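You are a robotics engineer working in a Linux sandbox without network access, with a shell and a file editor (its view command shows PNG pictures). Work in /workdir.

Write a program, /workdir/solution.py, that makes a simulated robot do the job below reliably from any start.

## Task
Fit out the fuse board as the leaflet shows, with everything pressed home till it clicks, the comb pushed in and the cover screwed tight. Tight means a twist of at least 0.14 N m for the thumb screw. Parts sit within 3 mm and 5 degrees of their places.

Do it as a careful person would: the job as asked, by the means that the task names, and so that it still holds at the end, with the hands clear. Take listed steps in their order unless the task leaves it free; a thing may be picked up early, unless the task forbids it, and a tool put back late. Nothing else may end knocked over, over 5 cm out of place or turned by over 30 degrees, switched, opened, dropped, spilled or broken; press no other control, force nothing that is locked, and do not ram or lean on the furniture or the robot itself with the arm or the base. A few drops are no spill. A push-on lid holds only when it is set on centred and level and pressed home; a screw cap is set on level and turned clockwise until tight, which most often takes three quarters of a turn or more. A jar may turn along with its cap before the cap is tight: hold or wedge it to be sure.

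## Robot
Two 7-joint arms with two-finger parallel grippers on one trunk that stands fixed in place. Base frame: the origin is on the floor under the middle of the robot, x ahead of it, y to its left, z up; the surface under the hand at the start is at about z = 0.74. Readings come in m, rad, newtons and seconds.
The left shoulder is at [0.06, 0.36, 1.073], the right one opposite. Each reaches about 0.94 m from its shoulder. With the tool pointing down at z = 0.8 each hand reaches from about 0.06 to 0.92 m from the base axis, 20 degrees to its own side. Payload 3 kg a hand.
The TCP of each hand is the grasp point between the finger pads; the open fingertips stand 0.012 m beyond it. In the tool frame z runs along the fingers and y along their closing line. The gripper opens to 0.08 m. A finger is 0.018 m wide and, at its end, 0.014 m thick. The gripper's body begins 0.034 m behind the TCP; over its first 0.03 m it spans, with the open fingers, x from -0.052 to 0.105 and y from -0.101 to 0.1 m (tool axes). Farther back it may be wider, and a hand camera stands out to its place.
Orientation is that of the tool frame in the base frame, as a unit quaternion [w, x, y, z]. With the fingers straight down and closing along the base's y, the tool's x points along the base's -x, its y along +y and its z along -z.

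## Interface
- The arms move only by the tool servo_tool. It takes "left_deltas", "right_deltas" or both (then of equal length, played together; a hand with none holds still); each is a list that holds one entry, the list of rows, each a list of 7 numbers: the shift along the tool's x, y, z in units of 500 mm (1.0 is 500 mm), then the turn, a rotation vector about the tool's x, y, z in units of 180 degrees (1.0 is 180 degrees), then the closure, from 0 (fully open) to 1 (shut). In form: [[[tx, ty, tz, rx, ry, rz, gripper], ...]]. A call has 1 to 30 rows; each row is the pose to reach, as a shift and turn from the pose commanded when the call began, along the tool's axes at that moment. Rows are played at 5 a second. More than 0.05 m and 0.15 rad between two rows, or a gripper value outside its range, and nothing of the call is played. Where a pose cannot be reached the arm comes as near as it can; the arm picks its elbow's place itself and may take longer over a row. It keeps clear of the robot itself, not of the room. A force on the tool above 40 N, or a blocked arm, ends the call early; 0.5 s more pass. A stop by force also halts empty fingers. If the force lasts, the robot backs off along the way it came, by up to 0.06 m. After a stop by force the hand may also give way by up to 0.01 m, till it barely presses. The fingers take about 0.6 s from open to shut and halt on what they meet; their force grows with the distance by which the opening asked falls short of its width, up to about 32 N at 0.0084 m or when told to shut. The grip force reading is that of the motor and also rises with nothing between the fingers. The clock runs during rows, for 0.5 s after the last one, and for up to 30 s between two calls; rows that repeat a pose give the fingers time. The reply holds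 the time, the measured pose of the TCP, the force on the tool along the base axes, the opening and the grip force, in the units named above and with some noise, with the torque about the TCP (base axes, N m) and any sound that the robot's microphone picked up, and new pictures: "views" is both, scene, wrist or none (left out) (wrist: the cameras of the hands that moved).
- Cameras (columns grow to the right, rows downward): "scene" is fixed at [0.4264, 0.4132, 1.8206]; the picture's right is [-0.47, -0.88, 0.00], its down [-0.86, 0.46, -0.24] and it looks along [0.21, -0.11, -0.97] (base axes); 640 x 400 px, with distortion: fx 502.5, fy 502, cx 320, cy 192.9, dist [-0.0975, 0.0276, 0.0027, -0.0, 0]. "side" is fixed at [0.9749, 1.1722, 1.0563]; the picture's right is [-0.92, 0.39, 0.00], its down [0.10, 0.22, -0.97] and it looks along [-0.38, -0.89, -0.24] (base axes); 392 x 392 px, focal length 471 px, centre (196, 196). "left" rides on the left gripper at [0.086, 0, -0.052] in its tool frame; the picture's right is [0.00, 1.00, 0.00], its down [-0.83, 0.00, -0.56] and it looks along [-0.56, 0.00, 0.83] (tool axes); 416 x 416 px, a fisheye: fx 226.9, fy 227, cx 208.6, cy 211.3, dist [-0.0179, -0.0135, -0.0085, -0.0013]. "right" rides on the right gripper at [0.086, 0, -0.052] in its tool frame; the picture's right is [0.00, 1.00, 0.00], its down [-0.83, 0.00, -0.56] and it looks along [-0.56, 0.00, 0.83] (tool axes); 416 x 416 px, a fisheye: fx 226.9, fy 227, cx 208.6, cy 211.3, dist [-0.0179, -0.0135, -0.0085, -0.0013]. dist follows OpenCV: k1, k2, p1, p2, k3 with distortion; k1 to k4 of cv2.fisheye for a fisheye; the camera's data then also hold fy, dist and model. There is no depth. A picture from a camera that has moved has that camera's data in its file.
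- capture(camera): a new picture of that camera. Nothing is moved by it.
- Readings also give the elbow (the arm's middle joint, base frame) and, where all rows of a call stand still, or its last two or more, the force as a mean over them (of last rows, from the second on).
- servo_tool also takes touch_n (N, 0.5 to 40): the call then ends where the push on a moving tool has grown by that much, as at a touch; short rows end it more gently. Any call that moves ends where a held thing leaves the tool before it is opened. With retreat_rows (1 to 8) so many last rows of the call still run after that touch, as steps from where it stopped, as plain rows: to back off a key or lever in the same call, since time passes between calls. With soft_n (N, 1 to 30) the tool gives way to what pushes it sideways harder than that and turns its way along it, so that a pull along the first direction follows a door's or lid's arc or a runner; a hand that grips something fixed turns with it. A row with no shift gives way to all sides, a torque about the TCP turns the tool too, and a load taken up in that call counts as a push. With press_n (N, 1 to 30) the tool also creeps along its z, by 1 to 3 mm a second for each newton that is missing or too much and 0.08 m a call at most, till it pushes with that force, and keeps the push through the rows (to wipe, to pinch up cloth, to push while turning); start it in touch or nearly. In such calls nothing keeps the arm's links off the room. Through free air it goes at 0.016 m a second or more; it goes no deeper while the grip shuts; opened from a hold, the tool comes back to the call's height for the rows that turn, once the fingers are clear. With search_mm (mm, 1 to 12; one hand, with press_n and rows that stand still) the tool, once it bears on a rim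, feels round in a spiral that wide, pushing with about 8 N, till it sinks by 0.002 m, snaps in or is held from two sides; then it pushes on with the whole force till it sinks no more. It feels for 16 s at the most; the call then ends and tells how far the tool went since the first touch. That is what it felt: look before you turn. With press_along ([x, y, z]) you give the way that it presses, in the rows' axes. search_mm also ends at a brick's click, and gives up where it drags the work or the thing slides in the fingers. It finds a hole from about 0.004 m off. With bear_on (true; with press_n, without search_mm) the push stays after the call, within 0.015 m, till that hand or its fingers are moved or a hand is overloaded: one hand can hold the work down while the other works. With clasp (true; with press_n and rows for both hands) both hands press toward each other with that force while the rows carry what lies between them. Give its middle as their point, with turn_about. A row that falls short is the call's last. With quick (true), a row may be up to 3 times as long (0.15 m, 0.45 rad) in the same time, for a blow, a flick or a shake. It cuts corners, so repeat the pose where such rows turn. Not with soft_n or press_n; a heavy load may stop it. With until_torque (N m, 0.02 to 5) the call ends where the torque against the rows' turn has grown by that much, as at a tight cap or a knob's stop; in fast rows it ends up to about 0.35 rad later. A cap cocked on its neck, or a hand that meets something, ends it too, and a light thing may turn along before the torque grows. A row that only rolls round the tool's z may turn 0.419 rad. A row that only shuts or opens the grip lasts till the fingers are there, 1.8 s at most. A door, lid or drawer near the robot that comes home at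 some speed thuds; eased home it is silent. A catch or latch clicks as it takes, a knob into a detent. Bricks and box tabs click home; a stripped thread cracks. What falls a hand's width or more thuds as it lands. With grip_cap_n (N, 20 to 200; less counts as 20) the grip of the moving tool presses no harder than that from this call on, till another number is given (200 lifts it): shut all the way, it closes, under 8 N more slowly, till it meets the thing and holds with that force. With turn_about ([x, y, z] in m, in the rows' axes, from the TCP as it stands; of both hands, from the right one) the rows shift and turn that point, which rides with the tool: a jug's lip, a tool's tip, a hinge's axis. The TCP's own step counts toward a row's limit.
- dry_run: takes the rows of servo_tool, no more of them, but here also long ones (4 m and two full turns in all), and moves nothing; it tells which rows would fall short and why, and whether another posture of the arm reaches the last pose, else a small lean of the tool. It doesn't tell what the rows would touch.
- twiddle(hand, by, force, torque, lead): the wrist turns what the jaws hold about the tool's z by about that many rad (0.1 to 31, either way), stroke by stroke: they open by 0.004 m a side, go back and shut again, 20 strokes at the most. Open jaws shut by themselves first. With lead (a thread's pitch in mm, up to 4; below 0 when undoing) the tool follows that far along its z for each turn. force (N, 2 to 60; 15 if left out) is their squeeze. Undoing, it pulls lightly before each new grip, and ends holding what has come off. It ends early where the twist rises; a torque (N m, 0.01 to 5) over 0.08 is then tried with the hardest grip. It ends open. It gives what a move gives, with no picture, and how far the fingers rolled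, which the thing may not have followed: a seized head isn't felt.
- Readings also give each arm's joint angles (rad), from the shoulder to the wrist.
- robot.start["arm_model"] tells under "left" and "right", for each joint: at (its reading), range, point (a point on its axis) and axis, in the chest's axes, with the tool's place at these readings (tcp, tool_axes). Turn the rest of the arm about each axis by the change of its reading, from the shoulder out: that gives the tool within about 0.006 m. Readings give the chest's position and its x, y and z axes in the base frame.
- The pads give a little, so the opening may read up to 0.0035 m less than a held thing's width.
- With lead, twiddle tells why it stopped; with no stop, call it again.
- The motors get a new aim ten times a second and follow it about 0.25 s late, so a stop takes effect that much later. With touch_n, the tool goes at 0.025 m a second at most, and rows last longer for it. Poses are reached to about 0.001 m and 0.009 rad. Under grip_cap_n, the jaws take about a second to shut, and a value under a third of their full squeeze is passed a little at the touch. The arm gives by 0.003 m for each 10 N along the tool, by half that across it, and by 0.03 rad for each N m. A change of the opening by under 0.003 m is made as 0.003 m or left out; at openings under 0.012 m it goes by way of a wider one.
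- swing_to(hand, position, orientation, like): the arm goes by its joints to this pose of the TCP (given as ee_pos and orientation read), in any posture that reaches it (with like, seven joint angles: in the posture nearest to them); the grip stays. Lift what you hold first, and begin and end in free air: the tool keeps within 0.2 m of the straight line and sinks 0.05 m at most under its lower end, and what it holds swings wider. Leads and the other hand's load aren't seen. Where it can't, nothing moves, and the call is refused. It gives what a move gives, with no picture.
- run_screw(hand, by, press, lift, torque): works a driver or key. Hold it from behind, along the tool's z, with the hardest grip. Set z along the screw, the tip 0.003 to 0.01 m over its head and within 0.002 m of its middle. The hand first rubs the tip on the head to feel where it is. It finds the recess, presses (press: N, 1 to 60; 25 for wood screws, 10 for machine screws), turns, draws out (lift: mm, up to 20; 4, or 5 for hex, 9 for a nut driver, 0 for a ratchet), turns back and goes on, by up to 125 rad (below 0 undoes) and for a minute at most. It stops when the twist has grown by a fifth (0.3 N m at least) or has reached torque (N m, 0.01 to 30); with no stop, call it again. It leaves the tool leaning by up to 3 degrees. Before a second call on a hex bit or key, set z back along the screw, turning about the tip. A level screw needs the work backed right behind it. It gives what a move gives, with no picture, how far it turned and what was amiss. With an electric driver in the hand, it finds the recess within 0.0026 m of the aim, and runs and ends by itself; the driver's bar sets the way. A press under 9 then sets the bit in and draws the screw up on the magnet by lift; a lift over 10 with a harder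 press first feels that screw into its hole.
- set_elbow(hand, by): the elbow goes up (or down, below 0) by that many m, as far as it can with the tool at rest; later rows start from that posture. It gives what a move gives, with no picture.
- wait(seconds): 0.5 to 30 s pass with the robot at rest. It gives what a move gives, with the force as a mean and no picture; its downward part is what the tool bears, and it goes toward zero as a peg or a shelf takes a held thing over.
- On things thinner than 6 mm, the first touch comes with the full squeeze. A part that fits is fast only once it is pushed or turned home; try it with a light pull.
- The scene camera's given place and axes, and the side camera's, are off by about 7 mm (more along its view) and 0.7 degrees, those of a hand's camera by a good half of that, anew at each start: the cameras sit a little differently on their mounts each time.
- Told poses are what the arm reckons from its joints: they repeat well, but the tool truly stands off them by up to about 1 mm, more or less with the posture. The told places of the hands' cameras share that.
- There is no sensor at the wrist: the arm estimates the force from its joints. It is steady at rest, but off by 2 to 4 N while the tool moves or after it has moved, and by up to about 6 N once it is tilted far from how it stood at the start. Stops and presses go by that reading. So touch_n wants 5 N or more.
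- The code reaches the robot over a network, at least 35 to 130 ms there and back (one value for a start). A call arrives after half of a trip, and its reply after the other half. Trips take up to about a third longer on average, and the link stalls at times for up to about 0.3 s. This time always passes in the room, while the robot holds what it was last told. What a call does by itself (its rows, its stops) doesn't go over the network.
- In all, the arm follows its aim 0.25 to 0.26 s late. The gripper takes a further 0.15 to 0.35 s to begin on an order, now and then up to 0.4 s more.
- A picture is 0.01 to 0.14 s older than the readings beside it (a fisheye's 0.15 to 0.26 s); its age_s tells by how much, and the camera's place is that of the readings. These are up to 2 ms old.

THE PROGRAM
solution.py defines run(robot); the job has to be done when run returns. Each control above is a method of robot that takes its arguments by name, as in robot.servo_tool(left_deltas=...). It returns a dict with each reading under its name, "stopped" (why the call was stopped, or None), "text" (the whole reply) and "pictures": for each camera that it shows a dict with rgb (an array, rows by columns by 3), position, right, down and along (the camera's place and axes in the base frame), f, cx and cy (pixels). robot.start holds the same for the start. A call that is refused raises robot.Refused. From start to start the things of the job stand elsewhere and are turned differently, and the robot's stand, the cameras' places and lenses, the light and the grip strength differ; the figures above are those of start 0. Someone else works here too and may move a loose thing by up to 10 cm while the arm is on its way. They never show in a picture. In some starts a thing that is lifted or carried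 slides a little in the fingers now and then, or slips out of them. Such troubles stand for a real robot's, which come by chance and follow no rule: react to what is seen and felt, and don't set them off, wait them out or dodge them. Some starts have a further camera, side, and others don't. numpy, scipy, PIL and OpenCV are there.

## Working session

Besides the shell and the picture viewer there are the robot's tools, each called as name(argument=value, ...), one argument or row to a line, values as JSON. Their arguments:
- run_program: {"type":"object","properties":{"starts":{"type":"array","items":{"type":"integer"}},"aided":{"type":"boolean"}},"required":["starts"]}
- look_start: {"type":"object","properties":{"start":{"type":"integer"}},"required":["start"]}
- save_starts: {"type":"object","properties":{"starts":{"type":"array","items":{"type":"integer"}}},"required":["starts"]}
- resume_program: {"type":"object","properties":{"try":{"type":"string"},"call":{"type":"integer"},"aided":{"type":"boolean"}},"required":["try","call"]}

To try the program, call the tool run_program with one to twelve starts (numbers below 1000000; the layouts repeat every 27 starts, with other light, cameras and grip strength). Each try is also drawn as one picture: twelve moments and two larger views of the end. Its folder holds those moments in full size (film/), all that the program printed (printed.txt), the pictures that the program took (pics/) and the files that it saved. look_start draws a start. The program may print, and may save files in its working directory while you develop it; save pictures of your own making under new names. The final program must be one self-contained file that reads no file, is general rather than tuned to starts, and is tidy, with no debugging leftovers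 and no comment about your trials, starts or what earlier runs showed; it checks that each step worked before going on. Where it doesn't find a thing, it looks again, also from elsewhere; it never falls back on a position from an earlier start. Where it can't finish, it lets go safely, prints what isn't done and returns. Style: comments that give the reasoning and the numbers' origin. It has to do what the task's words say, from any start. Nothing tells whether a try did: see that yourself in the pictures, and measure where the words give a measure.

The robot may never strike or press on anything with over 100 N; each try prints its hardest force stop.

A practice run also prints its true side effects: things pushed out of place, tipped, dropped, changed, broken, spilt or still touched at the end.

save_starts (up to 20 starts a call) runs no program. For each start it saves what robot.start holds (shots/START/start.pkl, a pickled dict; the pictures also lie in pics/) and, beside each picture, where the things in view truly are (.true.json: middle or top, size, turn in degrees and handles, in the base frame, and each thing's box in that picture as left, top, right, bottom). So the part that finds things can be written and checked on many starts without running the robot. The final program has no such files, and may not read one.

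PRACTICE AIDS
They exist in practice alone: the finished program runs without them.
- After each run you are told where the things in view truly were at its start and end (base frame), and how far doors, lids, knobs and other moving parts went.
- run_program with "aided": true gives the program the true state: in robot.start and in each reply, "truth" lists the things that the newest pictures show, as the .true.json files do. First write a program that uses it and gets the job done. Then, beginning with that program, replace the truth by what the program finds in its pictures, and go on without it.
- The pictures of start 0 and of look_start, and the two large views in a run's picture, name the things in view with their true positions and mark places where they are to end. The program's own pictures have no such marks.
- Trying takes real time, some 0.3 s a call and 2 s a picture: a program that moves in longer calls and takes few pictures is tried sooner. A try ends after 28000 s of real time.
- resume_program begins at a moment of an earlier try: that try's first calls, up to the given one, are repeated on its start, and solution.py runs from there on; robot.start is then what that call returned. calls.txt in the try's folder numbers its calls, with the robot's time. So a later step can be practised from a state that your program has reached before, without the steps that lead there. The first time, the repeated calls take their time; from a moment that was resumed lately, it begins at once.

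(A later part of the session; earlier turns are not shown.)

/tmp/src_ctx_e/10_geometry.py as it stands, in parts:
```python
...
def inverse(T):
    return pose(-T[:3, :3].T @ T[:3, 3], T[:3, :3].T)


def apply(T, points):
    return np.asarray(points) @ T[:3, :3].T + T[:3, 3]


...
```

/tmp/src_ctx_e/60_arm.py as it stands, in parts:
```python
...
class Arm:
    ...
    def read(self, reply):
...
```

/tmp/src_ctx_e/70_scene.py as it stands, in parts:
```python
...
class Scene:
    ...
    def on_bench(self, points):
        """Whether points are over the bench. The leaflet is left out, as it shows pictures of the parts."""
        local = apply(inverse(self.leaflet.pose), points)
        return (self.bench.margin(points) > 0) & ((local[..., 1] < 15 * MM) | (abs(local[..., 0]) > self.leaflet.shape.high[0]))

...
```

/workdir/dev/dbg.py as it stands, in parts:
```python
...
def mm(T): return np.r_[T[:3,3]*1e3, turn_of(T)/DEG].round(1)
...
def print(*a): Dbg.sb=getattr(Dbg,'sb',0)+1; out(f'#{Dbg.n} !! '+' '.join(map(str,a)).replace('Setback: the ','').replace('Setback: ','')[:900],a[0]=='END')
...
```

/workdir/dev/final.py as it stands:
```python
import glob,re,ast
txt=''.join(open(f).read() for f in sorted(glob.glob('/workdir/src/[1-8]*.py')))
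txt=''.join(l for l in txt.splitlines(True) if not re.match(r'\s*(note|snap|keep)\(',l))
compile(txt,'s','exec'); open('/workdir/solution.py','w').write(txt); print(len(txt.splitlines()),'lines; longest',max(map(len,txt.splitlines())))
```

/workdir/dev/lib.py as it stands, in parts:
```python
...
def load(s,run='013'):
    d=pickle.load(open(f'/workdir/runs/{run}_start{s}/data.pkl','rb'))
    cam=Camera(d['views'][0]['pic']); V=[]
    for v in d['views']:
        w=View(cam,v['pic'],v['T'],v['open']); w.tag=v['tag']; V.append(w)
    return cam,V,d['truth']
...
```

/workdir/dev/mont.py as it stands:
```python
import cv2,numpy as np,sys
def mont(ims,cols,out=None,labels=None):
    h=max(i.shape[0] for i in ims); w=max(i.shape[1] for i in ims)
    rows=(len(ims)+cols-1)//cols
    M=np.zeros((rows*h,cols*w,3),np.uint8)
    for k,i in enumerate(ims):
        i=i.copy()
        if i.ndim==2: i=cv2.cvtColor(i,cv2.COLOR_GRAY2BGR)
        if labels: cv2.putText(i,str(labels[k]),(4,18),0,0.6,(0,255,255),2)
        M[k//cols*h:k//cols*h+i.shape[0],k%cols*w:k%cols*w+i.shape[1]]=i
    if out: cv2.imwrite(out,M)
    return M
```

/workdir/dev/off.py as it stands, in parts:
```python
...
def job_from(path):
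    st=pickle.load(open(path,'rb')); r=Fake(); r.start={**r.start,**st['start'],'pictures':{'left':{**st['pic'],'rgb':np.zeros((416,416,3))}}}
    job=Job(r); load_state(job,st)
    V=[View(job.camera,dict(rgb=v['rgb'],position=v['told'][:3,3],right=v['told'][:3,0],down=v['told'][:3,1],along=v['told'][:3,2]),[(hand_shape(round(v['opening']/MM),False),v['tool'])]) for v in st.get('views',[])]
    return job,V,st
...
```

```bash
cd /workdir && cat src/50_search.py
```

```text
# --------------------------------------------------------------------------------------
# Finding things. A pose is good when it explains pixels that the known things do not.
# --------------------------------------------------------------------------------------

EDGE = len(PAINTS)  # an edge in the picture is treated like one more paint
FACES = [spin(), spin(x=np.pi), spin(x=np.pi / 2), spin(x=-np.pi / 2), spin(y=np.pi / 2), spin(y=-np.pi / 2)]


def slants(count):
    """Turns that bring evenly spread sides of a thing to the top (a Fibonacci spiral)."""
    return [spin(y=np.arccos(1 - 2 * (k + 0.5) / count)) @ spin(z=2.39996 * k) for k in range(count)]


def look_alikes(shape):
    """The quarter and half turns about its bulk after which a shape fills about the same room."""
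    size, middle = shape.high - shape.low, shift(*shape.skin[0].mean(0))
    turns = [face @ spin(z=k * np.pi / 2) for face in FACES for k in range(4)]
    return [middle @ turn @ inverse(middle) for turn in turns
            if np.linalg.norm(abs(turn[:3, :3]) @ size - size) < 0.3 * np.linalg.norm(size)]


def balance(camera, views):
    """Sets the camera's gains so that the bench's wood, the warmest third of the room, looks usual."""
    rgb = np.concatenate([v.smooth[v.sight()[::2, ::2].ravel() > 1][::3] for v in views])
    colour = tint(rgb)
    lit = colour[:, 2] > np.percentile(colour[:, 2], 25)
    warm = lit & (colour[:, 0] > np.percentile(colour[lit, 0], 65))
    for _ in range(4):
        warm = (abs(colour - np.median(colour[warm], 0)) < (0.08, 0.04, 0.5)).all(1)
    # From high up the hand shades the bench less, and the wood looks a tenth brighter.
    camera.gain = 1.1 * RGB[PAINT["wood"]] / np.median(rgb[warm], 0)


class Layer:
    """One view on the coarse grid, with what the known things should look like in it."""

    def __init__(self, view):
        self.view, self.pose = view, view.pose
        self.eye = self.pose[:3, 3]
        self.rays = view.camera.grid_rays @ self.pose[:3, :3].T
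        self.match = view.match()
        self.edges, self.fresh = view.edginess(), np.ones(len(self.rays))
        self.sight = view.sight()[::2, ::2].ravel()
        self.depth = (self.eye[2] - BENCH + 4 * MM) / np.maximum(-self.rays[:, 2], 1e-3)
        self.explained = self.match[PAINT["wood"]].copy()

    def explain(self, shape, T):
        depth, paint, _ = cast([(shape, T)], self.eye, self.rays)
        near = np.flatnonzero(depth < self.depth)
        printed = np.isin(paint[near], PRINTED)
        self.depth[near], self.explained[near] = depth[near], np.maximum(self.match[paint[near], near], printed)
        # The thing's own edges and print are no sign of another thing.
        index, distance = self.lookup(apply(T, shape.points))
        known = np.zeros((self.view.camera.coarse,) * 2, np.uint8)
        known.flat[np.r_[near[printed], index[distance < self.depth[index] + 6 * MM]]] = 1
        self.fresh[cv2.dilate(known, np.ones((3, 3))).ravel() > 0] = 0.2

    def lookup(self, points):
        """The coarse pixel of each point, and its distance: endless where it is out of sight."""
        camera = self.view.camera
        local = apply(inverse(self.pose).astype(np.float32), points)
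        pixels = np.clip(camera.pixels(local) / 2 + 0.5, 0, camera.coarse - 1).astype(np.int32)
        index = pixels[..., 1] * camera.coarse + pixels[..., 0]
        distance = np.sqrt(np.einsum("...k,...k", local, local))
        return index, np.where(distance < self.sight[index], distance, np.inf)

    def news(self, paint):
        """How much better this paint explains each pixel than the known things do."""
        return self.edges * self.fresh if paint == EDGE else self.match[paint] - 0.7 * self.explained


class Bench:
    """A map of the bench top around the box: where the pictures show wood at its height."""

    STEP, SIZE = 10 * MM, 120

    def __init__(self, search, box):
        size = self.SIZE, self.SIZE
        self.low = box[:2, 3] - self.STEP * self.SIZE / 2
        cells = np.indices(size).reshape(2, -1).T * self.STEP + self.low
        self.points = np.c_[cells, np.full(len(cells), BENCH)]
        wood, bright_wood, seen = np.zeros((3, len(cells)))
        for layer in search.layers:
            index, distance = layer.lookup(self.points)
            shows = distance < np.minimum(layer.depth[index], 0.8)
            # Parts of the floor have the wood's hue, but only half its brightness.
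            bright = (tint(layer.view.smooth[index] * layer.view.camera.gain)[:, 2] - 4.2) / 0.3
            wood += shows * layer.match[PAINT["wood"], index]
            bright_wood += shows * layer.match[PAINT["wood"], index] * bright.clip(0, 1)
            seen += shows
        wood, bright_wood, seen = (a.reshape(size) for a in (wood, bright_wood, seen))
        slopes = np.stack(np.gradient(bright_wood / (seen + 1e-9)), -1) * ndimage.binary_erosion(seen)[..., None]

        def edge(bearing):
            """The line across this bearing where the wood ends most clearly: for how many cells, and how far off."""
            outward = spin(z=bearing * DEG)[:2, 0]
            lines = np.rint((cells - box[:2, 3]) @ outward / self.STEP).astype(int).clip(0)
            drops = np.convolve(np.bincount(lines, -slopes.reshape(-1, 2) @ outward), (0.5, 1, 0.5), "same")
            drops[:15] = 0  # nearer than the box's corners
            return (drops.max(), drops.argmax() * self.STEP) if drops.max() > 15 else (0, 1)

        # The top is a rectangle; a side that shows no edge runs on out of reach.
        edges = np.array([edge(bearing) for bearing in range(360)]).reshape(4, 90, 2)
        yaw = edges[..., 0].sum(0).argmax()
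        ahead, behind = edges[:, yaw, 1].reshape(2, 2)
        self.frame = shift(*box[:3, 3]) @ spin(z=yaw * DEG) @ shift(*(ahead - behind) / 2)
        self.halves = (ahead + behind) / 2
        # What the known things hide is bare once they are gone. Closing takes out splashes of paint.
        bare = ndimage.binary_closing(wood >= 0.55 * seen, iterations=2)
        self.room = np.minimum(ndimage.distance_transform_edt(bare).ravel() * self.STEP, self.margin(self.points))

    def margin(self, points):
        """How far inside the bench's edge each point is."""
        offsets = (points[..., :2] - self.frame[:2, 3]) @ self.frame[:2, :2]
        return (self.halves - abs(offsets)).min(-1)


class Search:
    """Looks for things in a set of pictures, given the (shape, pose) of those already known."""

    def __init__(self, views, known=()):
        self.layers = [Layer(view) for view in views]
        self.known = []
        for shape, T in known:
            self.explain(shape, T)

    def explain(self, shape, T):
        self.known.append((shape, T))
        for layer in self.layers:
            layer.explain(shape, T)

    def nearest(self, shape, T, count=5):
        """The layers that show most of this shape from closest by."""
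        points = apply(T, shape.skin[0][:30])
        nearness = np.array([np.mean(1 / layer.lookup(points)[1]) for layer in self.layers])
        return [self.layers[i] for i in np.argsort(-nearness)[:count] if nearness[i] > 0.7]

    def shows(self, shape, T):
        """Whether at least two of the pictures have a good part of this shape in plain view."""
        points = apply(T, shape.skin[0][:100])
        lookups = [(layer, *layer.lookup(points)) for layer in self.layers]
        return sum(np.mean(distance < np.minimum(layer.depth[index], 0.45)) > 0.6
                   for layer, index, distance in lookups) > 1

    def set_region(self, middle, reach, height, step, floor=BENCH):
        """Lays a grid of voxels over a level square, and notes where each one shows."""
        self.low, self.step = np.array([*(middle[:2] - reach), floor]), step
        self.counts = np.ceil(np.array([2 * reach, 2 * reach, height]) / step).astype(int)
        voxels = np.indices(self.counts[::-1], np.float32).reshape(3, -1)[::-1].T * np.float32(step) + np.float32(self.low)
        self.shown = []
        for layer in self.layers:
            # Slice by slice, and in short numbers, to spare the memory.
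            index, distance = map(np.concatenate, zip(*map(layer.lookup, np.split(voxels, self.counts[2]))))
            seen = distance < 0.65
            self.shown.append((seen, index[seen].astype(np.uint16), distance[seen].astype(np.float16)))

    def volumes(self, paints):
        """Per paint, the news at each voxel: the mean over the views, near ones counting more."""
        sums = np.zeros((len(paints), self.counts.prod()), np.float32)
        total = np.full(self.counts.prod(), 0.5, np.float32)
        for layer, (seen, index, distance) in zip(self.layers, self.shown):
            seen, index, distance = np.flatnonzero(seen), index.astype(int), distance.astype(np.float32)
            weight = (distance < np.float32(layer.depth + self.step)[index]) / distance
            total[seen] += weight
            for row, paint in zip(sums, paints):
                row[seen] += weight * layer.news(paint)[index]
        return dict(zip(paints, (sums / total).reshape(-1, *self.counts[::-1])))

    def template(self, shape, slant):
        """(paint, weight of each point, points about the shape's middle) for a slanted shape."""
        points, paints, facing = shape.skin
        shows = facing @ slant[2, :3] > -0.5
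        shares = np.bincount(paints[shows]) / shows.sum()
        weights = np.sqrt(shares) * (shares > 0.01)
        groups = [(p, weights[p] / weights.sum(), points[shows & (paints == p)][:int(15 + 50 * shares[p])])
                  for p in np.flatnonzero(weights)]
        # Without air around it, a shape would fit anywhere inside a larger thing of its colour.
        around = shape.points + 2.5 * self.step * unit((shape.points - shape.middle))
        around = around[shape.distances(around).min(0) > self.step]
        groups += [(shares.argmax(), -0.6, around[::len(around) // 50 + 1]),
                   (EDGE, 0.4, shape.points[::len(shape.points) // 50 + 1])]
        return [(p, w / len(points), (points - shape.middle) @ slant[:3, :3].T) for p, w, points in groups]

    def guesses(self, shape, slants, levels, allowed, count, crowd):
        """The best few poses by the voxels' news, for all turns about the vertical."""
        step, found = self.step, []
        templates = [self.template(shape, slant) for slant in slants]
        volumes = self.volumes(sorted({group[0] for template in templates for group in template}))
        pad = int(np.linalg.norm(shape.high - shape.middle) / step) + 3
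        nx, ny, nz = self.counts
        tallest = max(np.ptp(shape.corners @ slant[2, :3]) for slant in slants)
        more = max(0, int(tallest / step) + 4 + levels - nz)
        padded = {p: np.pad(v, ((0, more), (pad, pad), (pad, pad))) for p, v in volumes.items()}
        xs, ys = np.meshgrid(*(self.low[k] + step * np.arange(self.counts[k]) for k in (0, 1)))
        forbidden = np.where(allowed(np.dstack([xs, ys, np.full_like(xs, BENCH)])), 0, -9).astype(np.float32)
        turns = 18 if len(slants) > 40 else int(np.clip(4 * shape.radius / step, 24, 72))
        for slant, template in zip(slants, templates):
            height = -((shape.corners - shape.middle) @ slant[2, :3]).min()
            for yaw in np.arange(turns) * 2 * np.pi / turns:
                turn = spin(z=yaw)
                score = np.tile(forbidden, (levels, 1, 1))
                for paint, weight, points in template:
                    cells = np.rint((apply(turn, points) + height * UP) / step).astype(int) + (pad, pad, 0)
                    score += weight * sum(padded[paint][z:z + levels, y:y + ny, x:x + nx]
                                          for x, y, z in np.maximum(cells, 0).tolist())
                for _ in range(4):
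                    z, y, x = np.unravel_index(score.argmax(), score.shape)
                    middle = self.low + step * np.array([x, y, z]) + height * UP
                    found.append((score[z, y, x], shift(*middle) @ turn @ slant @ shift(*-shape.middle)))
                    score[:, max(y - pad // 2, 0):y + pad // 2 + 1, max(x - pad // 2, 0):x + pad // 2 + 1] = -9
        # No single place may take up all the guesses, and nothing hangs in the air.
        chosen, middles = [], np.zeros((0, 3))
        below = Relief(self.known, step) if levels > 1 else None
        for score, T in sorted(found, key=lambda f: -f[0]):
            middle = apply(T, shape.middle)
            neighbours = (np.linalg.norm(middles - middle, axis=1) < shape.radius).sum()
            if (len(chosen) < count and score > -4 and neighbours < count / crowd
                    and (not below or below.headroom(shape, T[:3, :3], T[None, :3, 3])[0] < 2.5 * step)):
                chosen.append(T)
                middles = np.r_[middles, [middle]]
        return chosen

    def colour_gain(self, shape, T):
        """How much of its outline the shape explains anew, and whether its mark fits (0 to 1).

        Small coloured patches tell the parts apart, so they count for more than their area.
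        """
        gains, areas = np.zeros((2, len(PAINTS)))
        marked, marks, surroundings = 0.4 * 2, 2, [np.zeros(4)]
        main = np.bincount(shape.skin[1]).argmax()
        for layer in self.nearest(shape, T):
            depth, paint, _ = cast([(shape, T)], layer.eye, layer.rays)
            covered = np.flatnonzero(depth < layer.sight)
            shown = covered[depth[covered] < layer.depth[covered] + 2 * MM]
            match = layer.match[paint[shown], shown]
            weight = depth[shown]
            areas += np.bincount(paint[covered], depth[covered], len(PAINTS))
            gains += np.bincount(paint[shown], weight * (match - 0.7 * layer.explained[shown]), len(PAINTS))
            # A narrow strip of the mark's colour is blurred into its neighbours, and counts for little.
            inner = cv2.blur(np.float32(paint == shape.mark).reshape(layer.view.camera.coarse, -1), (3, 3)).ravel()[shown] ** 4
            marked, marks = marked + inner @ match, marks + inner.sum()
            outline = (depth < layer.sight).reshape(layer.view.camera.coarse, -1).astype(np.uint8)
            ring = (cv2.dilate(outline, np.ones((7, 7))) > cv2.dilate(outline, np.ones((3, 3)))).ravel()
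            ring = np.flatnonzero(ring & (layer.sight > 1))
            surroundings.append(np.maximum(layer.match[main, ring] - layer.explained[ring], 0))
        weights = np.sqrt(areas) + 1e-9
        gain = (gains / weights).sum() / weights.sum() - 0.7 * np.concatenate(surroundings).mean()
        return gain, min(1, marked / marks / 0.4)

    def edge_marks(self, shape, T):
        """For each visible edge point: how well a picture shows it, and whether that is news (both 0 to 1)."""
        marks = [np.zeros((2, 0))]
        for layer in self.nearest(shape, T):
            edges = Edges(layer.view, shape, T, self.known)
            if len(edges.points):
                offset, weight, _ = edges.measure(T, 2)
                marks.append([weight * np.exp(-offset ** 2), layer.fresh[layer.lookup(apply(T, edges.points))[0]]])
        return np.concatenate(marks, 1)

    def edge_support(self, shape, T):
        """The share of the shape's visible edges that the pictures show within a pixel."""
        shown = self.edge_marks(shape, T)[0]
        return shown.sum() / (len(shown) + 5)

    def gap(self, shape, T):
        """How far the shape hangs above the bench and the known things; below zero, how deep it is in them."""
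        points = apply(T, shape.points)
        gaps = [points[:, 2].min() - BENCH]
        for other, X in self.known:
            gaps += [other.distances(apply(inverse(X), points)).min(), shape.distances(apply(inverse(T) @ X, other.skin[0])).min()]
        return min(gaps)

    def refine(self, shape, T, slack, reaches=(6, 4, 3, 2, 1.5)):
        views = [layer.view for layer in self.nearest(shape, T)]
        return fit(shape, T, views, self.known, slack, reaches=reaches)

    def polish(self, shape, T, axes, frame=None):
        """Shifts and turns the shape in ever smaller steps for as long as its colours fit better.

        The axes (0 to 2 shift, 3 to 5 turn) are those of `frame`, as in `fit`.
        """
        best = np.prod(self.colour_gain(shape, T))
        for size in shape.radius * np.array([0.16, 0.08, 0.04, 0.02]):
            for axis, sign in itertools.product(axes * 2, (-1, 1)):
                change = np.eye(6)[axis] * sign * size
                for _ in range(4):
                    pivot = shift(*apply(T, shape.middle)) if frame is None else frame
                    moved = pivot @ pose(change[:3], change[3:] / shape.radius) @ inverse(pivot) @ T
                    gain = np.prod(self.colour_gain(shape, moved))
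                    if gain <= best:
                        break
                    best, T = gain, moved
        return T

    def merit(self, shape, T):
        gain, marked = self.colour_gain(shape, T)
        return (gain + self.edge_support(shape, T)) * marked

    def evidence(self, shape, poses):
        """For comparing poses by their edges. As a share, the support would favour a pose that hides
        its edges. Here each point counts by how far it beats chance, 0.3."""
        marks = [self.edge_marks(shape, T) for T in poses]
        return np.array([(shown - 0.3) @ fresh for shown, fresh in marks]) / (max(m.shape[1] for m in marks) + 5)

    def worths(self, shape, poses):
        """The merits of poses that are to be compared."""
        gains, marked = np.transpose([self.colour_gain(shape, T) for T in poses])
        return (gains + 0.3 + self.evidence(shape, poses)) * marked

    def relocate(self, shape, T):
        """The merit and the pose of a shape that is expected within a few millimetres of T."""
        near = self.refine(shape, T, LYING)
        if self.edge_support(shape, near) < 0.5:
            far = self.refine(shape, T, LYING, (16, 12, 9, 6, 4, 3, 2, 1.5))
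            near = max(near, far, key=lambda X: self.edge_support(shape, X))
        return self.merit(shape, near), near

    def find(self, shape, slants, allowed, levels=1, count=4):
        """The merit and the pose of the best place for this shape, of so many guesses that are fitted.

        With one level it lies on the region's floor; with more, it may be up to that many voxels above.
        """
        guesses = self.guesses(shape, slants, levels, allowed, 40 * min(levels, 3), 4 if levels == 1 else 2)
        guesses.sort(key=lambda T: -np.prod(self.colour_gain(shape, T)))
        slack, axes = (LYING, [0, 1, 5]) if levels == 1 else (LOOSE, [0, 1, 2, 3, 4, 5])

        def fitted(poses):
            return [T for T in (self.refine(shape, T, slack) for T in poses) if allowed(apply(T, shape.middle))]

        found = [pose()] + fitted(guesses[:count])
        if max(self.merit(shape, T) for T in found) < 1:
            # In doubt, the first guesses get a better fit, and the best one of each other place its chance.
            middles = np.array([apply(T, shape.middle) for T in guesses])
            elsewhere = [T for k, T in enumerate(guesses)
                         if k >= count and np.linalg.norm(middles[:k] - middles[k], axis=1).min() > shape.radius]
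            found += fitted([self.polish(shape, T, axes) for T in guesses[:2]] + elsewhere[:4])
        T = found[self.worths(shape, found).argmax()]
        return self.merit(shape, T), T
```

```bash
cd /workdir && cat > /tmp/a1.py <<'E'
exec(open('/workdir/dev/off.py').read())
j=json.load(open('runs/041_start13/pics/000_scene.json'))
K=np.array([[j['f'],0,j['cx']],[0,j['fy'],j['cy']],[0,0,1]])
for px in [(189,167),(366,180)]:
    u=cv2.undistortPoints(np.float32([[px]]),K,np.array(j['dist'])).ravel()
    d=u[0]*np.array(j['right'])+u[1]*np.array(j['down'])+np.array(j['along']); p=np.array(j['position'])
    P=p+d*(0.75-p[2])/d[2]; print(P)
    if px[0]==189: Q=P
job,V,st=job_from('runs/041_start13/review_0489.pkl')
print('leaflet',mm(job.leaflet.pose),'local',apply(inverse(job.leaflet.pose),Q),'reach',np.linalg.norm((Q-job.arm.points[0])[:2]), job.on_bench(Q))
print(st['point'])
E
OMP_NUM_THREADS=1 python /tmp/a1.py
```

```text
[1.  0.2 0.8]
[0.5 0.3 0.8]
leaflet [ 774.4  140.8  740.    -0.     0.  -137.6] local [-0.2  0.1  0. ] reach 0.9471573122469251 True
[0.8 0.6 0.9]
```

```bash
cd /workdir && cat src/20_shapes.py
```

```text
# --------------------------------------------------------------------------------------
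# Shapes: unions of painted convex solids, given in millimetres.
# --------------------------------------------------------------------------------------

# Median RGB of each material in the hand camera's pictures, once the bench's wood is scaled
# to its value here, and the spread of its warmth, greenness and brightness (see `tint`).
PAINTS = {
    "wood": ((120, 103, 80), (0.07, 0.025, 0.35)),
    "white": ((180, 181, 174), (0.05, 0.020, 0.33)),
    "case": ((103, 105, 106), (0.04, 0.020, 0.33)),
    "steel": ((89, 91, 90), (0.04, 0.020, 0.25)),
    "grey": ((71, 73, 75), (0.05, 0.020, 0.20)),
    "black": ((33, 33, 32), (0.09, 0.030, 0.28)),
    "blue": ((38, 67, 128), (0.35, 0.070, 0.30)),
    "green": ((44, 99, 59), (0.18, 0.180, 0.30)),
    "red": ((137, 40, 41), (0.25, 0.140, 0.28)),
    "yellow": ((171, 128, 26), (0.45, 0.180, 0.28)),
    "orange": ((182, 85, 28), (0.30, 0.100, 0.30)),
    "copper": ((96, 55, 31), (0.20, 0.050, 0.35)),
    "brass": ((94, 81, 56), (0.28, 0.090, 0.33)),
    "block": ((118, 86, 58), (0.08, 0.030, 0.30)),
}
# These two may show any colour and any edge: print, or the glare on a black label or a knob's top.
PAINTS.update(paper=PAINTS["white"], gloss=((45, 45, 44), (0.09, 0.030, 0.5)))
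PAINT = {name: i for i, name in enumerate(PAINTS)}
PRINTED = PAINT["paper"], PAINT["gloss"]
RGB, SPREAD = (np.array(column, np.float32) for column in zip(*PAINTS.values()))
LOG_RGB = np.log(RGB + 10)
NOTHING = -1


def prism(outline, axis, low, high, paint, sharp=True):
    """A convex counter-clockwise outline drawn out along an axis (0, 1 or 2).

    The outline is in the two axes that follow that axis. Without `sharp`, the outline stands
    for a round one, whose lengthwise edges only count where they form the silhouette.
    """
    a = np.asarray(outline, float) * MM
    b = np.roll(a, -1, 0)
    order = np.argsort([(axis + 1) % 3, (axis + 2) % 3, axis])

    def lift(flat, level):
        return np.c_[flat, np.full(len(flat), level)][:, order]

    side = unit(np.c_[b[:, 1] - a[:, 1], a[:, 0] - b[:, 0]])
    normals = np.r_[lift(side, 0), [-np.eye(3)[axis], np.eye(3)[axis]]]
    offsets = np.r_[(side * a).sum(1), -low * MM, high * MM]
    starts = np.r_[lift(a, low * MM), lift(a, high * MM), lift(a, low * MM)]
    ends = np.r_[lift(b, low * MM), lift(b, high * MM), lift(a, high * MM)]
    if not sharp:
        starts, ends = starts[:-len(a)], ends[:-len(a)]
    return normals, offsets, starts, ends, PAINT[paint]


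def block(xs, ys, zs, paint):
    (x0, x1), (y0, y1) = sorted(xs), sorted(ys)
    return prism([(x0, y0), (x1, y0), (x1, y1), (x0, y1)], 2, zs[0], zs[1], paint)


def disc(x, y, radius, zs, paint, sides=12):
    turns = (np.arange(sides) + 0.5) * 2 * np.pi / sides
    outline = (x, y) + radius / np.cos(np.pi / sides) * np.c_[np.cos(turns), np.sin(turns)]
    return prism(outline, 2, zs[0], zs[1], paint, sharp=False)


def shifted(solid, step):
    normals, offsets, starts, ends, paint = solid
    return normals, offsets + normals @ step, starts + step, ends + step, paint


def span(middle, width):
    return middle - width / 2, middle + width / 2


def inlay(level):
    """Heights of a thin solid that only repaints the face at this level."""
    return level - 0.5, level + 0.01


class Shape:
    """Convex solids with points along the edges of their union. Later solids repaint.

    `mark` is the paint that tells the shape from others of the same form.
    """

    def __init__(self, solids, step=3.0, mark=None):
        self.solids, self.mark = solids, PAINT.get(mark)
        self.paints = np.array([s[4] for s in solids])
        # Solids with equally many faces are worked on together.
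        sizes = np.array([len(s[1]) for s in solids])
        self.groups = [(members, *(np.array([solids[i][k] for i in members], np.float32) for k in (0, 1)))
                       for members in (np.flatnonzero(sizes == size) for size in np.unique(sizes))]
        starts = np.concatenate([s[2] for s in solids])
        ends = np.concatenate([s[3] for s in solids])
        self.corners = starts
        self.low, self.high = starts.min(0), starts.max(0)
        self.middle = (self.low + self.high) / 2
        self.radius = np.linalg.norm(self.high - self.middle)
        self.step = step * MM
        self.rounds = [s for s in solids if len(s[2]) < 3 * len(s[1]) - 6 and np.ptp(s[2][:, 2]) > self.step]

        lengths = np.linalg.norm(ends - starts, axis=1)
        counts = np.where(lengths < 0.8 * MM, 0, np.maximum(1, lengths // self.step)).astype(int)
        edge = np.repeat(np.arange(len(counts)), counts)
        share = np.concatenate([(np.arange(n) + 0.5) / n for n in counts if n])
        points = starts[edge] + (ends - starts)[edge] * share[:, None]
        along = unit(ends - starts)[edge]
        # A true edge has air beside it, and either a crease or a change of paint.
        u = unit(np.cross(along, (0.31, 0.57, 0.76)))
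        v = np.cross(along, u)
        ring = np.array([self.paint_at(points + 0.15 * MM * (np.cos(t) * u + np.sin(t) * v))
                         for t in np.arange(12) * np.pi / 6])
        air = (ring == NOTHING).sum(0)
        mixed = ring.max(0) != np.where(ring == NOTHING, 99, ring).min(0)
        keep = np.flatnonzero((air > 0) & ((abs(air - 6) > 1) | mixed))
        self.points, self.along = points[keep], along[keep]

    def edges(self, eye):
        """Points on the edges, and their directions. Round solids add the flanks where they turn from the eye."""
        points = [self.points]
        for normals, offsets, starts, _, _ in self.rounds:
            facing = (normals @ eye > offsets)[:-2]
            heights = np.arange(self.step / 2, np.ptp(starts[:, 2]), self.step)[:, None, None]
            points.append((starts[np.flatnonzero(facing != np.roll(facing, 1))] + heights * UP).reshape(-1, 3))
        points = np.concatenate(points)
        return points, np.r_[self.along, np.tile(UP, (len(points) - len(self.along), 1))]

    def skin(self):
        """Points all over the outside, their paints, and the sides from which they show."""
        found = []
        step = np.clip(self.radius / 25, 1 * MM, 4 * MM)
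        for axis, side in itertools.product(range(3), (-1, 1)):
            ranges = [np.arange(a + step / 2, b, step) for a, b in zip(self.low, self.high)]
            ranges[axis] = self.middle[axis:axis + 1]
            facing = side * np.eye(3)[axis]
            eye = self.middle + 5 * facing
            rays = unit(np.stack(np.meshgrid(*ranges), -1).reshape(-1, 3) - eye)
            depth, paint = self.cast(eye, rays)
            hit = paint != NOTHING
            found.append((eye + rays[hit] * depth[hit, None], paint[hit], np.tile(facing, (hit.sum(), 1))))
        order = np.random.default_rng(0).permutation(sum(len(f[0]) for f in found))
        return [np.concatenate(column)[order] for column in zip(*found)]

    def distances(self, points):
        """A lower bound of each point's distance from each solid; below zero inside it."""
        points = np.ascontiguousarray(points.T, np.float32)
        result = np.empty((len(self.solids), points.shape[1]), np.float32)
        for members, normals, offsets in self.groups:
            result[members] = (normals @ points - offsets[..., None]).max(1)
        return result

    def paint_at(self, points):
        """The paint at each point (in the shape's frame), NOTHING in the air."""
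        inside = self.distances(points)[::-1] <= 0
        return np.where(inside.any(0), self.paints[::-1][inside.argmax(0)], NOTHING)

    def cast(self, origin, rays):
        """Depth and paint of the first solid that each ray meets (in the shape's frame)."""
        rays = np.ascontiguousarray(rays.T, np.float32)
        nearness, paints = np.zeros(rays.shape[1], np.float32), np.full(rays.shape[1], NOTHING)
        for normals, offsets, _, _, paint in self.solids:
            # In terms of 1 / depth, a ray is inside a solid from the last face that looks at
            # the origin to the first one that does not.
            room = offsets - normals @ origin + 1e-9
            slopes = np.float32(normals / room[:, None]) @ rays
            enter, leave = slopes[room < 0].min(0, initial=1e4), slopes[room > 0].max(0, initial=0)
            wins = np.flatnonzero(enter > np.maximum(leave, nearness))
            nearness[wins], paints[wins] = enter[wins], paint
        return np.where(nearness > 0, 1 / (nearness + 1e-9), np.inf), paints


def cast(things, origin, rays):
    """Depth, paint and index of the nearest of several (shape, pose) along each ray."""
    depth = np.full(len(rays), np.inf)
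    paint = np.full(len(rays), NOTHING)
    owner = np.full(len(rays), -1)
    for i, (shape, T) in enumerate(things):
        to_middle = apply(T, shape.middle) - origin
        tangent = to_middle @ to_middle - shape.radius ** 2
        near = np.flatnonzero(rays @ to_middle > (np.sqrt(tangent) if tangent > 0 else -np.inf))
        if len(near):
            d, p = shape.cast(apply(inverse(T), origin), rays[near] @ T[:3, :3])
            wins = d < depth[near]
            near = near[wins]
            depth[near], paint[near], owner[near] = d[wins], p[wins], i
    return depth, paint, owner


class Relief:
    """The heights of several (shape, pose) over the bench, each grown sideways by a gap.

    The hand comes down and goes up along the vertical, so this map tells where it has room.
    """

    STEP = 0.5 * MM
    LOW, SIZE = np.array([-0.2, -0.7]), 4000  # two metres square, well past the arm's reach

    def __init__(self, things, gap):
        self.heights = np.zeros((self.SIZE, self.SIZE), np.float32)
        slabs = [slab for shape, T in things for solid in shape.solids for slab in self.slabs(solid, T)]
        for top, points in sorted(slabs, key=lambda slab: slab[0]):
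            outline = cv2.convexHull(np.rint((points[:, :2] - self.LOW) / self.STEP).astype(np.int32))
            cv2.fillConvexPoly(self.heights, outline, top - BENCH)
            cv2.polylines(self.heights, [outline], True, top - BENCH, round(2 * gap / self.STEP))

    @staticmethod
    def slabs(solid, T):
        """(height, corners) of a solid: in one piece if its top is level, else in steps of 2 mm."""
        a, b = apply(T, solid[2]), apply(T, solid[3])
        if (solid[0] @ T[2, :3]).max() > 0.999:
            yield a[:, 2].max(), a
            return
        for level in np.arange(a[:, 2].min(), a[:, 2].max(), 2 * MM):
            share = np.clip((level - a[:, 2:]) / (b[:, 2:] - a[:, 2:] + 1e-12), 0, 1)
            points = np.r_[a, a + share * (b - a)]
            yield min(level + 2 * MM, a[:, 2].max()), points[points[:, 2] > level - 1e-6]

    def cells(self, offsets):
        return np.rint(offsets[:, :2] / self.STEP).astype(np.int32) @ (1, self.SIZE)

    def at(self, places):
        return self.heights.take(self.cells(places[:, :2] - self.LOW), mode="clip")

    def headroom(self, shape, axes, places):
        """For a shape with these axes at each of the places: how far it is above the relief."""
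        points, _, facing = shape.skin
        points = np.r_[points[facing @ axes[2] < -0.1], shape.points, shape.corners] @ axes.T
        below = self.heights.take(self.cells(places[:, :2] - self.LOW)[:, None] + self.cells(points), mode="clip")
        return (np.float32(points[:, 2]) - below).min(1) + places[:, 2] - BENCH
```

```bash
cd /workdir && cat src/40_camera.py; ls src; cat dev/mk.py
```

```text
# --------------------------------------------------------------------------------------
# The hand camera.
# --------------------------------------------------------------------------------------

def tint(rgb):
    """Warmth, greenness and brightness, as logarithms: shading changes only the last."""
    red, green, blue = np.moveaxis(np.log(rgb + 10), -1, 0)
    return np.stack([red - blue, green - (red + blue) / 2, (red + green + blue) / 3], -1)


class Camera:
    """The fisheye lens, and what is learnt about the camera's seat and its colour cast."""

    def __init__(self, picture):
        self.focal = np.array([picture["f"], picture["fy"]])
        self.centre = np.array([picture["cx"], picture["cy"]])
        self.size = picture["rgb"].shape[0]
        # The lens law as a table; it is only trusted out to 62 degrees from the axis.
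        self.angles = np.linspace(0, 62 * DEG, 400)
        self.radii = self.angles * (1 + sum(k * self.angles ** (2 * i + 2)
                                            for i, k in enumerate(picture["dist"])))
        self.error = np.eye(4)
        self.gain = np.ones(3, np.float32)
        # Searching is done on a coarse grid of every second pixel.
        self.coarse = self.size // 2
        self.grid = np.dstack(np.meshgrid(*[np.arange(self.coarse) * 2.0] * 2)).reshape(-1, 2)
        self.grid_rays = self.rays(self.grid)

    def pixels(self, points):
        """Pixels of points in the camera's frame; far outside the picture for unseen ones."""
        sideways = np.hypot(points[..., 0], points[..., 1]) + 1e-12
        radius = np.interp(np.arctan2(sideways, points[..., 2]), self.angles, self.radii, right=9)
        return self.centre + self.focal * points[..., :2] * (radius / sideways)[..., None]

    def rays(self, pixels):
        flat = (pixels - self.centre) / self.focal
        radius = np.hypot(flat[..., :1], flat[..., 1:]) + 1e-12
        angle = np.interp(radius, self.radii, self.angles)
        return np.concatenate([flat / radius * np.sin(angle), np.cos(angle)], -1)


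class View:
    """One picture of the hand camera. `body` is what moves with it, as (shape, pose)."""

    def __init__(self, camera, picture, body):
        self.camera, self.body = camera, body
        self.mask = self.mask_pose = None
        self.rgb = np.asarray(picture["rgb"], np.float32)
        u, _, v = np.linalg.svd(np.transpose([picture["right"], picture["down"], picture["along"]]))
        self.told = pose(picture["position"], u @ v)

    @property
    def pose(self):
        return self.told @ self.camera.error

    def smooth(self):
        """The picture at the coarse grid's pixels, with less grain."""
        return cv2.GaussianBlur(self.rgb, (0, 0), 0.7)[::2, ::2].reshape(-1, 3)

    def match(self):
        """For each paint and coarse pixel: 1 if no paint fits it better, down to 0."""
        colour = tint(self.smooth * self.camera.gain)
        # A pixel that is washed out has lost its colour: it is white, whatever the gain.
        colour[self.smooth.min(1) > 235] = tint(RGB[PAINT["white"]])
        misfit = np.square((colour - tint(RGB)[:, None]) / SPREAD[:, None]).sum(2)
        cost = 3 * np.log1p(misfit / 6) + 0.3 * np.log(SPREAD / SPREAD[0]).sum(1)[:, None]
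        # A colour that is far from every paint, like the floor's, fits none.
        return np.exp(np.minimum(cost.min(0), 2.2) - cost)

    def edginess(self):
        """For each coarse pixel: 1 on a clear edge, 0 on an even surface. Bright places have less
        grain, so there a faint edge counts too: it is all that shows of white on white."""
        level = cv2.GaussianBlur(np.log(self.rgb * self.camera.gain + 10), (0, 0), 0.8)
        slope = np.hypot(cv2.Sobel(level, -1, 1, 0), cv2.Sobel(level, -1, 0, 1)).mean(2) / 8
        slope *= np.interp(level.min(2), np.log([100, 140]), (1, 2.2))
        return cv2.dilate(np.clip((slope - 0.015) / 0.04, 0, 1), np.ones((3, 3)))[::2, ::2].ravel()

    def sight(self):
        """How far each pixel sees before it meets the hand; 0 outside the lens's circle."""
        camera = self.camera
        if not np.array_equal(self.mask_pose, self.pose):
            body = [(shape, inverse(self.pose) @ T) for shape, T in self.body]
            depth = cast(body, np.zeros(3), camera.grid_rays)[0]
            depth[np.linalg.norm(camera.grid - camera.centre, axis=1) > 0.535 * camera.size] = 0
            depth = depth.reshape(camera.coarse, -1).astype(np.float32).repeat(2, 0).repeat(2, 1)
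            self.mask, self.mask_pose = np.pad(cv2.erode(depth, np.ones((5, 5)))[3:-3, 3:-3], 3), self.pose
        return self.mask

    def find(self, points):
        """Pixels and distances of points in the camera's frame, and which ones are in sight."""
        pixels = self.camera.pixels(points)
        whole = np.clip(pixels + 0.5, 0, self.camera.size - 1).astype(int)
        distance = np.linalg.norm(points, axis=-1)
        return pixels, distance, self.sight()[whole[..., 1], whole[..., 0]] > distance


def sample(image, pixels):
    flat = pixels.reshape(len(pixels), -1, 2).astype(np.float32)
    return cv2.remap(image, flat, None, cv2.INTER_LINEAR).reshape(*pixels.shape[:-1], -1)


# --------------------------------------------------------------------------------------
# Fitting a shape's edges to pictures.
# --------------------------------------------------------------------------------------

class Edges:
    """The edge points of a shape that one picture should show, with their expected contrast."""

    def __init__(self, view, shape, T, others):
        self.view = view
        to_camera = inverse(view.pose)
        own, along = shape.edges(apply(inverse(T), view.pose[:3, 3]))
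        points = apply(to_camera @ T, own)
        pixels, distance, seen = view.find(points)
        step = along @ (to_camera @ T)[:3, :3].T * distance[:, None] * 1e-3
        along = view.camera.pixels(points + step) - pixels
        # Edges that point at the camera have no usable direction in the picture.
        keep = np.flatnonzero(seen & (np.linalg.norm(along, axis=1) > 0.3e-3 * view.camera.focal[0]))
        along = unit(along[keep])
        across = along[:, ::-1] * (1, -1)
        rays = view.camera.rays(pixels[keep] + across * np.array([0, -0.7, 0.7])[:, None, None])
        things = [(s, to_camera @ X) for s, X in [(shape, T), *others]]
        depth, paint, _ = (a.reshape(3, -1) for a in cast(things, np.zeros(3), rays.reshape(-1, 3)))
        shown = depth[0] > distance[keep] - 0.5 * MM
        paint = np.where(paint == NOTHING, PAINT["wood"], paint)[:, shown]
        self.points = own[keep[shown]]
        self.along, self.across = along[shown], across[shown]
        # Shading changes brightness by a third or so, hence only more than that is expected.
        contrast = LOG_RGB[paint[2]] - LOG_RGB[paint[1]]
        contrast -= np.clip(contrast.mean(1, keepdims=True), -0.3, 0.3)
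        self.signed = (np.linalg.norm(contrast, axis=1) > 0.12) & (paint != PAINT["gloss"]).all(0)
        self.contrast = unit(contrast)

    def measure(self, T, reach):
        """Per point: the offset in pixels to the picture's edge, that edge's weight, and how
        the offset changes with a shift of the point in the base frame."""
        view = self.view
        camera_pose = view.pose
        points = apply(inverse(camera_pose) @ T, self.points)
        pixels = view.camera.pixels(points)
        steps = np.arange(-reach - 1, reach + 1.01, 0.5)
        strip = (pixels[:, None, None] + steps[:, None, None] * self.across[:, None, None]
                 + np.array([-1.2, 0, 1.2])[:, None] * self.along[:, None, None])
        profile = sample(view.rgb, strip).mean(2)
        slope = (profile[:, 2:] - profile[:, :-2]) / (0.85 * profile.mean(1, keepdims=True) + 25)
        response = np.where(self.signed[:, None], np.einsum("nsc,nc->ns", slope, self.contrast),
                            0.6 * np.linalg.norm(slope, axis=2))
        before, middle, after = response[:, :-2], response[:, 1:-1], response[:, 2:]
        peaks = np.where((middle >= before) & (middle > after), middle, 0)
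        steps = steps[2:-2]
        best = np.arange(len(peaks)), (peaks * np.exp(-(steps / reach) ** 2)).argmax(1)
        bend = 2 * middle[best] - before[best] - after[best] + 1e-9
        offset = steps[best[1]] + 0.25 * np.clip((after[best] - before[best]) / bend, -1, 1)
        weight = np.clip((peaks[best] - 0.02) / 0.1, 0, 1)
        moved = view.camera.pixels(points[:, None] + 1e-5 * camera_pose[:3, :3]) - pixels[:, None]
        return offset, weight, np.einsum("nkc,nc->nk", moved, self.across) / 1e-5


def twist_rows(points, gradient, frame):
    """Change of each offset with a small shift and turn of the points in the given frame."""
    gradient = gradient @ frame[:3, :3]
    return np.c_[gradient, np.cross(apply(inverse(frame), points), gradient)]


def robust(offset, weight, reach):
    """Weights for least squares: edges are good to about 0.8 px, and stray ones fade out."""
    return weight / (1 + (offset / (0.3 * reach)) ** 2) / 0.8 ** 2


# How far a pose may move in a fit (x, y, z in m, then turns in rad).
LYING = (0.02, 0.02, 1e-5, 1e-5, 1e-5, 0.3)
LOOSE = (0.02, 0.02, 0.02, 0.3, 0.3, 0.3)


def fit(shape, T, views, others=(), slack=LYING, frame=None, reaches=(4, 3, 2, 1.5, 1.5)):
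    """The pose near T that lays the shape's edges on those of the pictures.

    `slack` holds in `frame`: the base's axes at the shape's middle, unless one is given.
    """
    frame = pose(apply(T, shape.middle)) if frame is None else frame
    prior = np.diag(1 / np.square(slack))
    start, change = T, np.zeros(6)
    for round_, reach in enumerate(reaches):
        if round_ % 2 == 0:
            edges = [e for e in (Edges(v, shape, T, others) for v in views) if len(e.points)]
        normal, pull = prior.copy(), -prior @ change
        for e in edges:
            offset, weight, gradient = e.measure(T, reach)
            rows = twist_rows(apply(T, e.points), gradient, frame)
            weight = robust(offset, weight, reach)
            normal += rows.T @ (rows * weight[:, None])
            pull += rows.T @ (weight * offset)
        change += np.linalg.solve(normal, pull)
        T = frame @ pose(change[:3], change[3:]) @ inverse(frame) @ start
    return T


def calibrate(camera, shape, T, views, others=()):
    """Finds the camera's true seat together with the pose of a level thing seen from all sides."""
    # The task gives the seat's error as about 4 mm and 0.4 degrees, and as more along the view.
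    prior = np.diag(1 / np.square([0.02, 0.02, 1e-5, 1e-5, 1e-5, 0.1] + [0.004, 0.004, 0.012] + [0.007] * 3))
    for reach in (24, 24, 20, 20, 16, 16, 12, 12, 8, 8, 6, 4, 3, 2, 2, 1.5, 1.5):
        frame = pose(T[:3, 3])
        normal = prior.copy()
        pull = -prior @ np.r_[np.zeros(6), camera.error[:3, 3], turn_of(camera.error)]
        for view in views:
            e = Edges(view, shape, T, others)
            if len(e.points):
                offset, weight, gradient = e.measure(T, reach)
                points = apply(T, e.points)
                rows = np.c_[twist_rows(points, gradient, frame), -twist_rows(points, gradient, view.pose)]
                weight = robust(offset, weight, reach)
                normal += rows.T @ (rows * weight[:, None])
                pull += rows.T @ (weight * offset)
        change = np.linalg.solve(normal, pull)
        T = frame @ pose(change[:3], change[3:6]) @ inverse(frame) @ T
        camera.error = camera.error @ pose(change[6:9], change[9:])
    return T
10_geometry.py
20_shapes.py
30_parts.py
40_camera.py
50_search.py
60_arm.py
65_kit.py
70_scene.py
75_plan.py
80_job.py
import sys,glob,base64,zlib,pickle
# mk.py main.py [run_start state]
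txt=''.join(open(f).read() for f in sorted(glob.glob('src/[1-8]*.py')))+open('dev/dbg.py').read()
st=''
if len(sys.argv)>2:
    d=glob.glob(f'runs/{sys.argv[2]}*')[0]; raw=open(f'{d}/state_{sys.argv[3]}.pkl','rb').read(); st=base64.b64encode(zlib.compress(raw)).decode()
    n=pickle.loads(raw)['n']; calls=open(f'{d}/calls.txt').read().split('\n'); print(d,'state at',n,[c for c in calls if c and abs(int(c.split()[0])-n)<2])
txt+=f'STATE={st!r}\n'+open(sys.argv[1]).read()
open('solution.py','w').write(txt); compile(txt,'s','exec')
```

```bash
cd /workdir && cat > dev/lint.py <<'E'
import ast,re,collections,sys
txt=open('/workdir/solution.py').read(); tree=ast.parse(txt)
names=collections.Counter(); 
for n in ast.walk(tree):
    if isinstance(n,ast.Name) and isinstance(n.ctx,ast.Load): names[n.id]+=1
    if isinstance(n,ast.Attribute) and isinstance(n.ctx,ast.Load): names[n.attr]+=1
    if isinstance(n,ast.AugAssign): pass
for n in ast.walk(tree):
    if isinstance(n,(ast.FunctionDef,ast.ClassDef)) and not names[n.name] and not n.name.startswith('__'): print('unused def',n.name,n.lineno)
    if isinstance(n,ast.Attribute) and isinstance(n.ctx,ast.Store) and not names[n.attr]: print('unused attr',n.attr,n.lineno)
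    if isinstance(n,ast.Name) and isinstance(n.ctx,ast.Store) and not names[n.id] and n.id!='_': print('unused name',n.id,n.lineno)
    if isinstance(n,ast.alias) and not names[n.asname or n.name]: print('unused import',n.name)
    if isinstance(n,ast.FunctionDef):
        loads={m.id for m in ast.walk(n) if isinstance(m,ast.Name) and isinstance(m.ctx,ast.Load)}
        for m in ast.walk(n):
            if isinstance(m,ast.Name) and isinstance(m.ctx,ast.Store) and m.id not in loads and m.id!='_': print('unused local',n.name,m.id,m.lineno)
        for a in n.args.args:
            if a.arg not in loads and a.arg!='self': print('unused arg',n.name,a.arg,n.lineno)
import builtins
stores={n.id for n in ast.walk(tree) if isinstance(n,ast.Name) and isinstance(n.ctx,ast.Store)}|{n.name for n in ast.walk(tree) if isinstance(n,(ast.FunctionDef,ast.ClassDef,ast.ExceptHandler))}|{n.arg for n in ast.walk(tree) if isinstance(n,ast.arg)}|{(n.asname or n.name) for n in ast.walk(tree) if isinstance(n,ast.alias)}
print('undefined',{n.id for n in ast.walk(tree) if isinstance(n,ast.Name) and n.id not in stores and not hasattr(builtins,n.id)})
for i,l in enumerate(txt.splitlines(),1):
    if len(l)>120: print('long',i,len(l),l.strip()[:60])
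E
python dev/final.py; python dev/lint.py; head -5 runs/038_start41/calls.txt; grep twiddle runs/038_start41/calls.txt | head -4; ls runs/038_start41 | grep -v "fit_\|pkl"
```

```text
2634 lines; longest 133
unused def run 2629
undefined set()
long 386 129 return Shape([disc(0, 0, 1.2, (0, 2), "steel", 6), disc(0, 0
long 414 122 pieces = [root, [(0, -7), (14.2, -7), (14.2, 12), (0, 12)]] 
long 788 123 voxels = np.indices(self.counts[::-1], np.float32).reshape(3
long 879 127 inner = cv2.blur(np.float32(paint == shape.mark).reshape(lay
long 909 131 gaps += [other.distances(apply(inverse(X), points)).min(), s
long 1036 122 joints = np.array([sense * bearing, 0.3, 0, 2.0, 0, 0.85, se
long 1138 121 orientation=np.roll(quaternion, 1).tolist(), like=self.postu
long 1269 133 straight = np.arccos(min(offset[2, 2], 1)) < self.askew * DE
long 1610 128 return (self.bench.margin(points) > 0) & ((local[..., 1] < 1
long 1708 127 for things in ([p for p in parts if isinstance(p, Cover)], [
long 1721 122 if thing.pose is None and thing.guess is not None and np.lin
long 1754 122 PLAYS = (7 * MM, 0), (4 * MM, 0.3), (2.5 * MM, 0.8), (1.5 * 
long 1860 125 maps = np.float32(np.dstack([ndimage.distance_transform_edt(
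long 1913 122 bounds = np.array([costs.min() + extras + lean_cost(turns.re
long 1971 125 ways.append((axes, width, points, costs + extra + reach_cost
long 1996 126 return points[np.argmax(scene.bench.margin(points).clip(-1, 
long 2008 125 if all(arm.posture(tool) is not None and relief.headroom(han
long 2614 131 tool = self.hover([screw.seat @ shift_mm(z=top + 20) @ spin(
1 1.3 s servo_tool
2 4.9 s servo_tool
3 7.3 s servo_tool
4 7.4 s capture
5 10.2 s servo_tool
464 983.7 s twiddle
466 1045.3 s twiddle
468 1088.4 s twiddle
470 1108.9 s twiddle
calls.txt
film
film.png
log.txt
pics
printed.txt
solution.py
```

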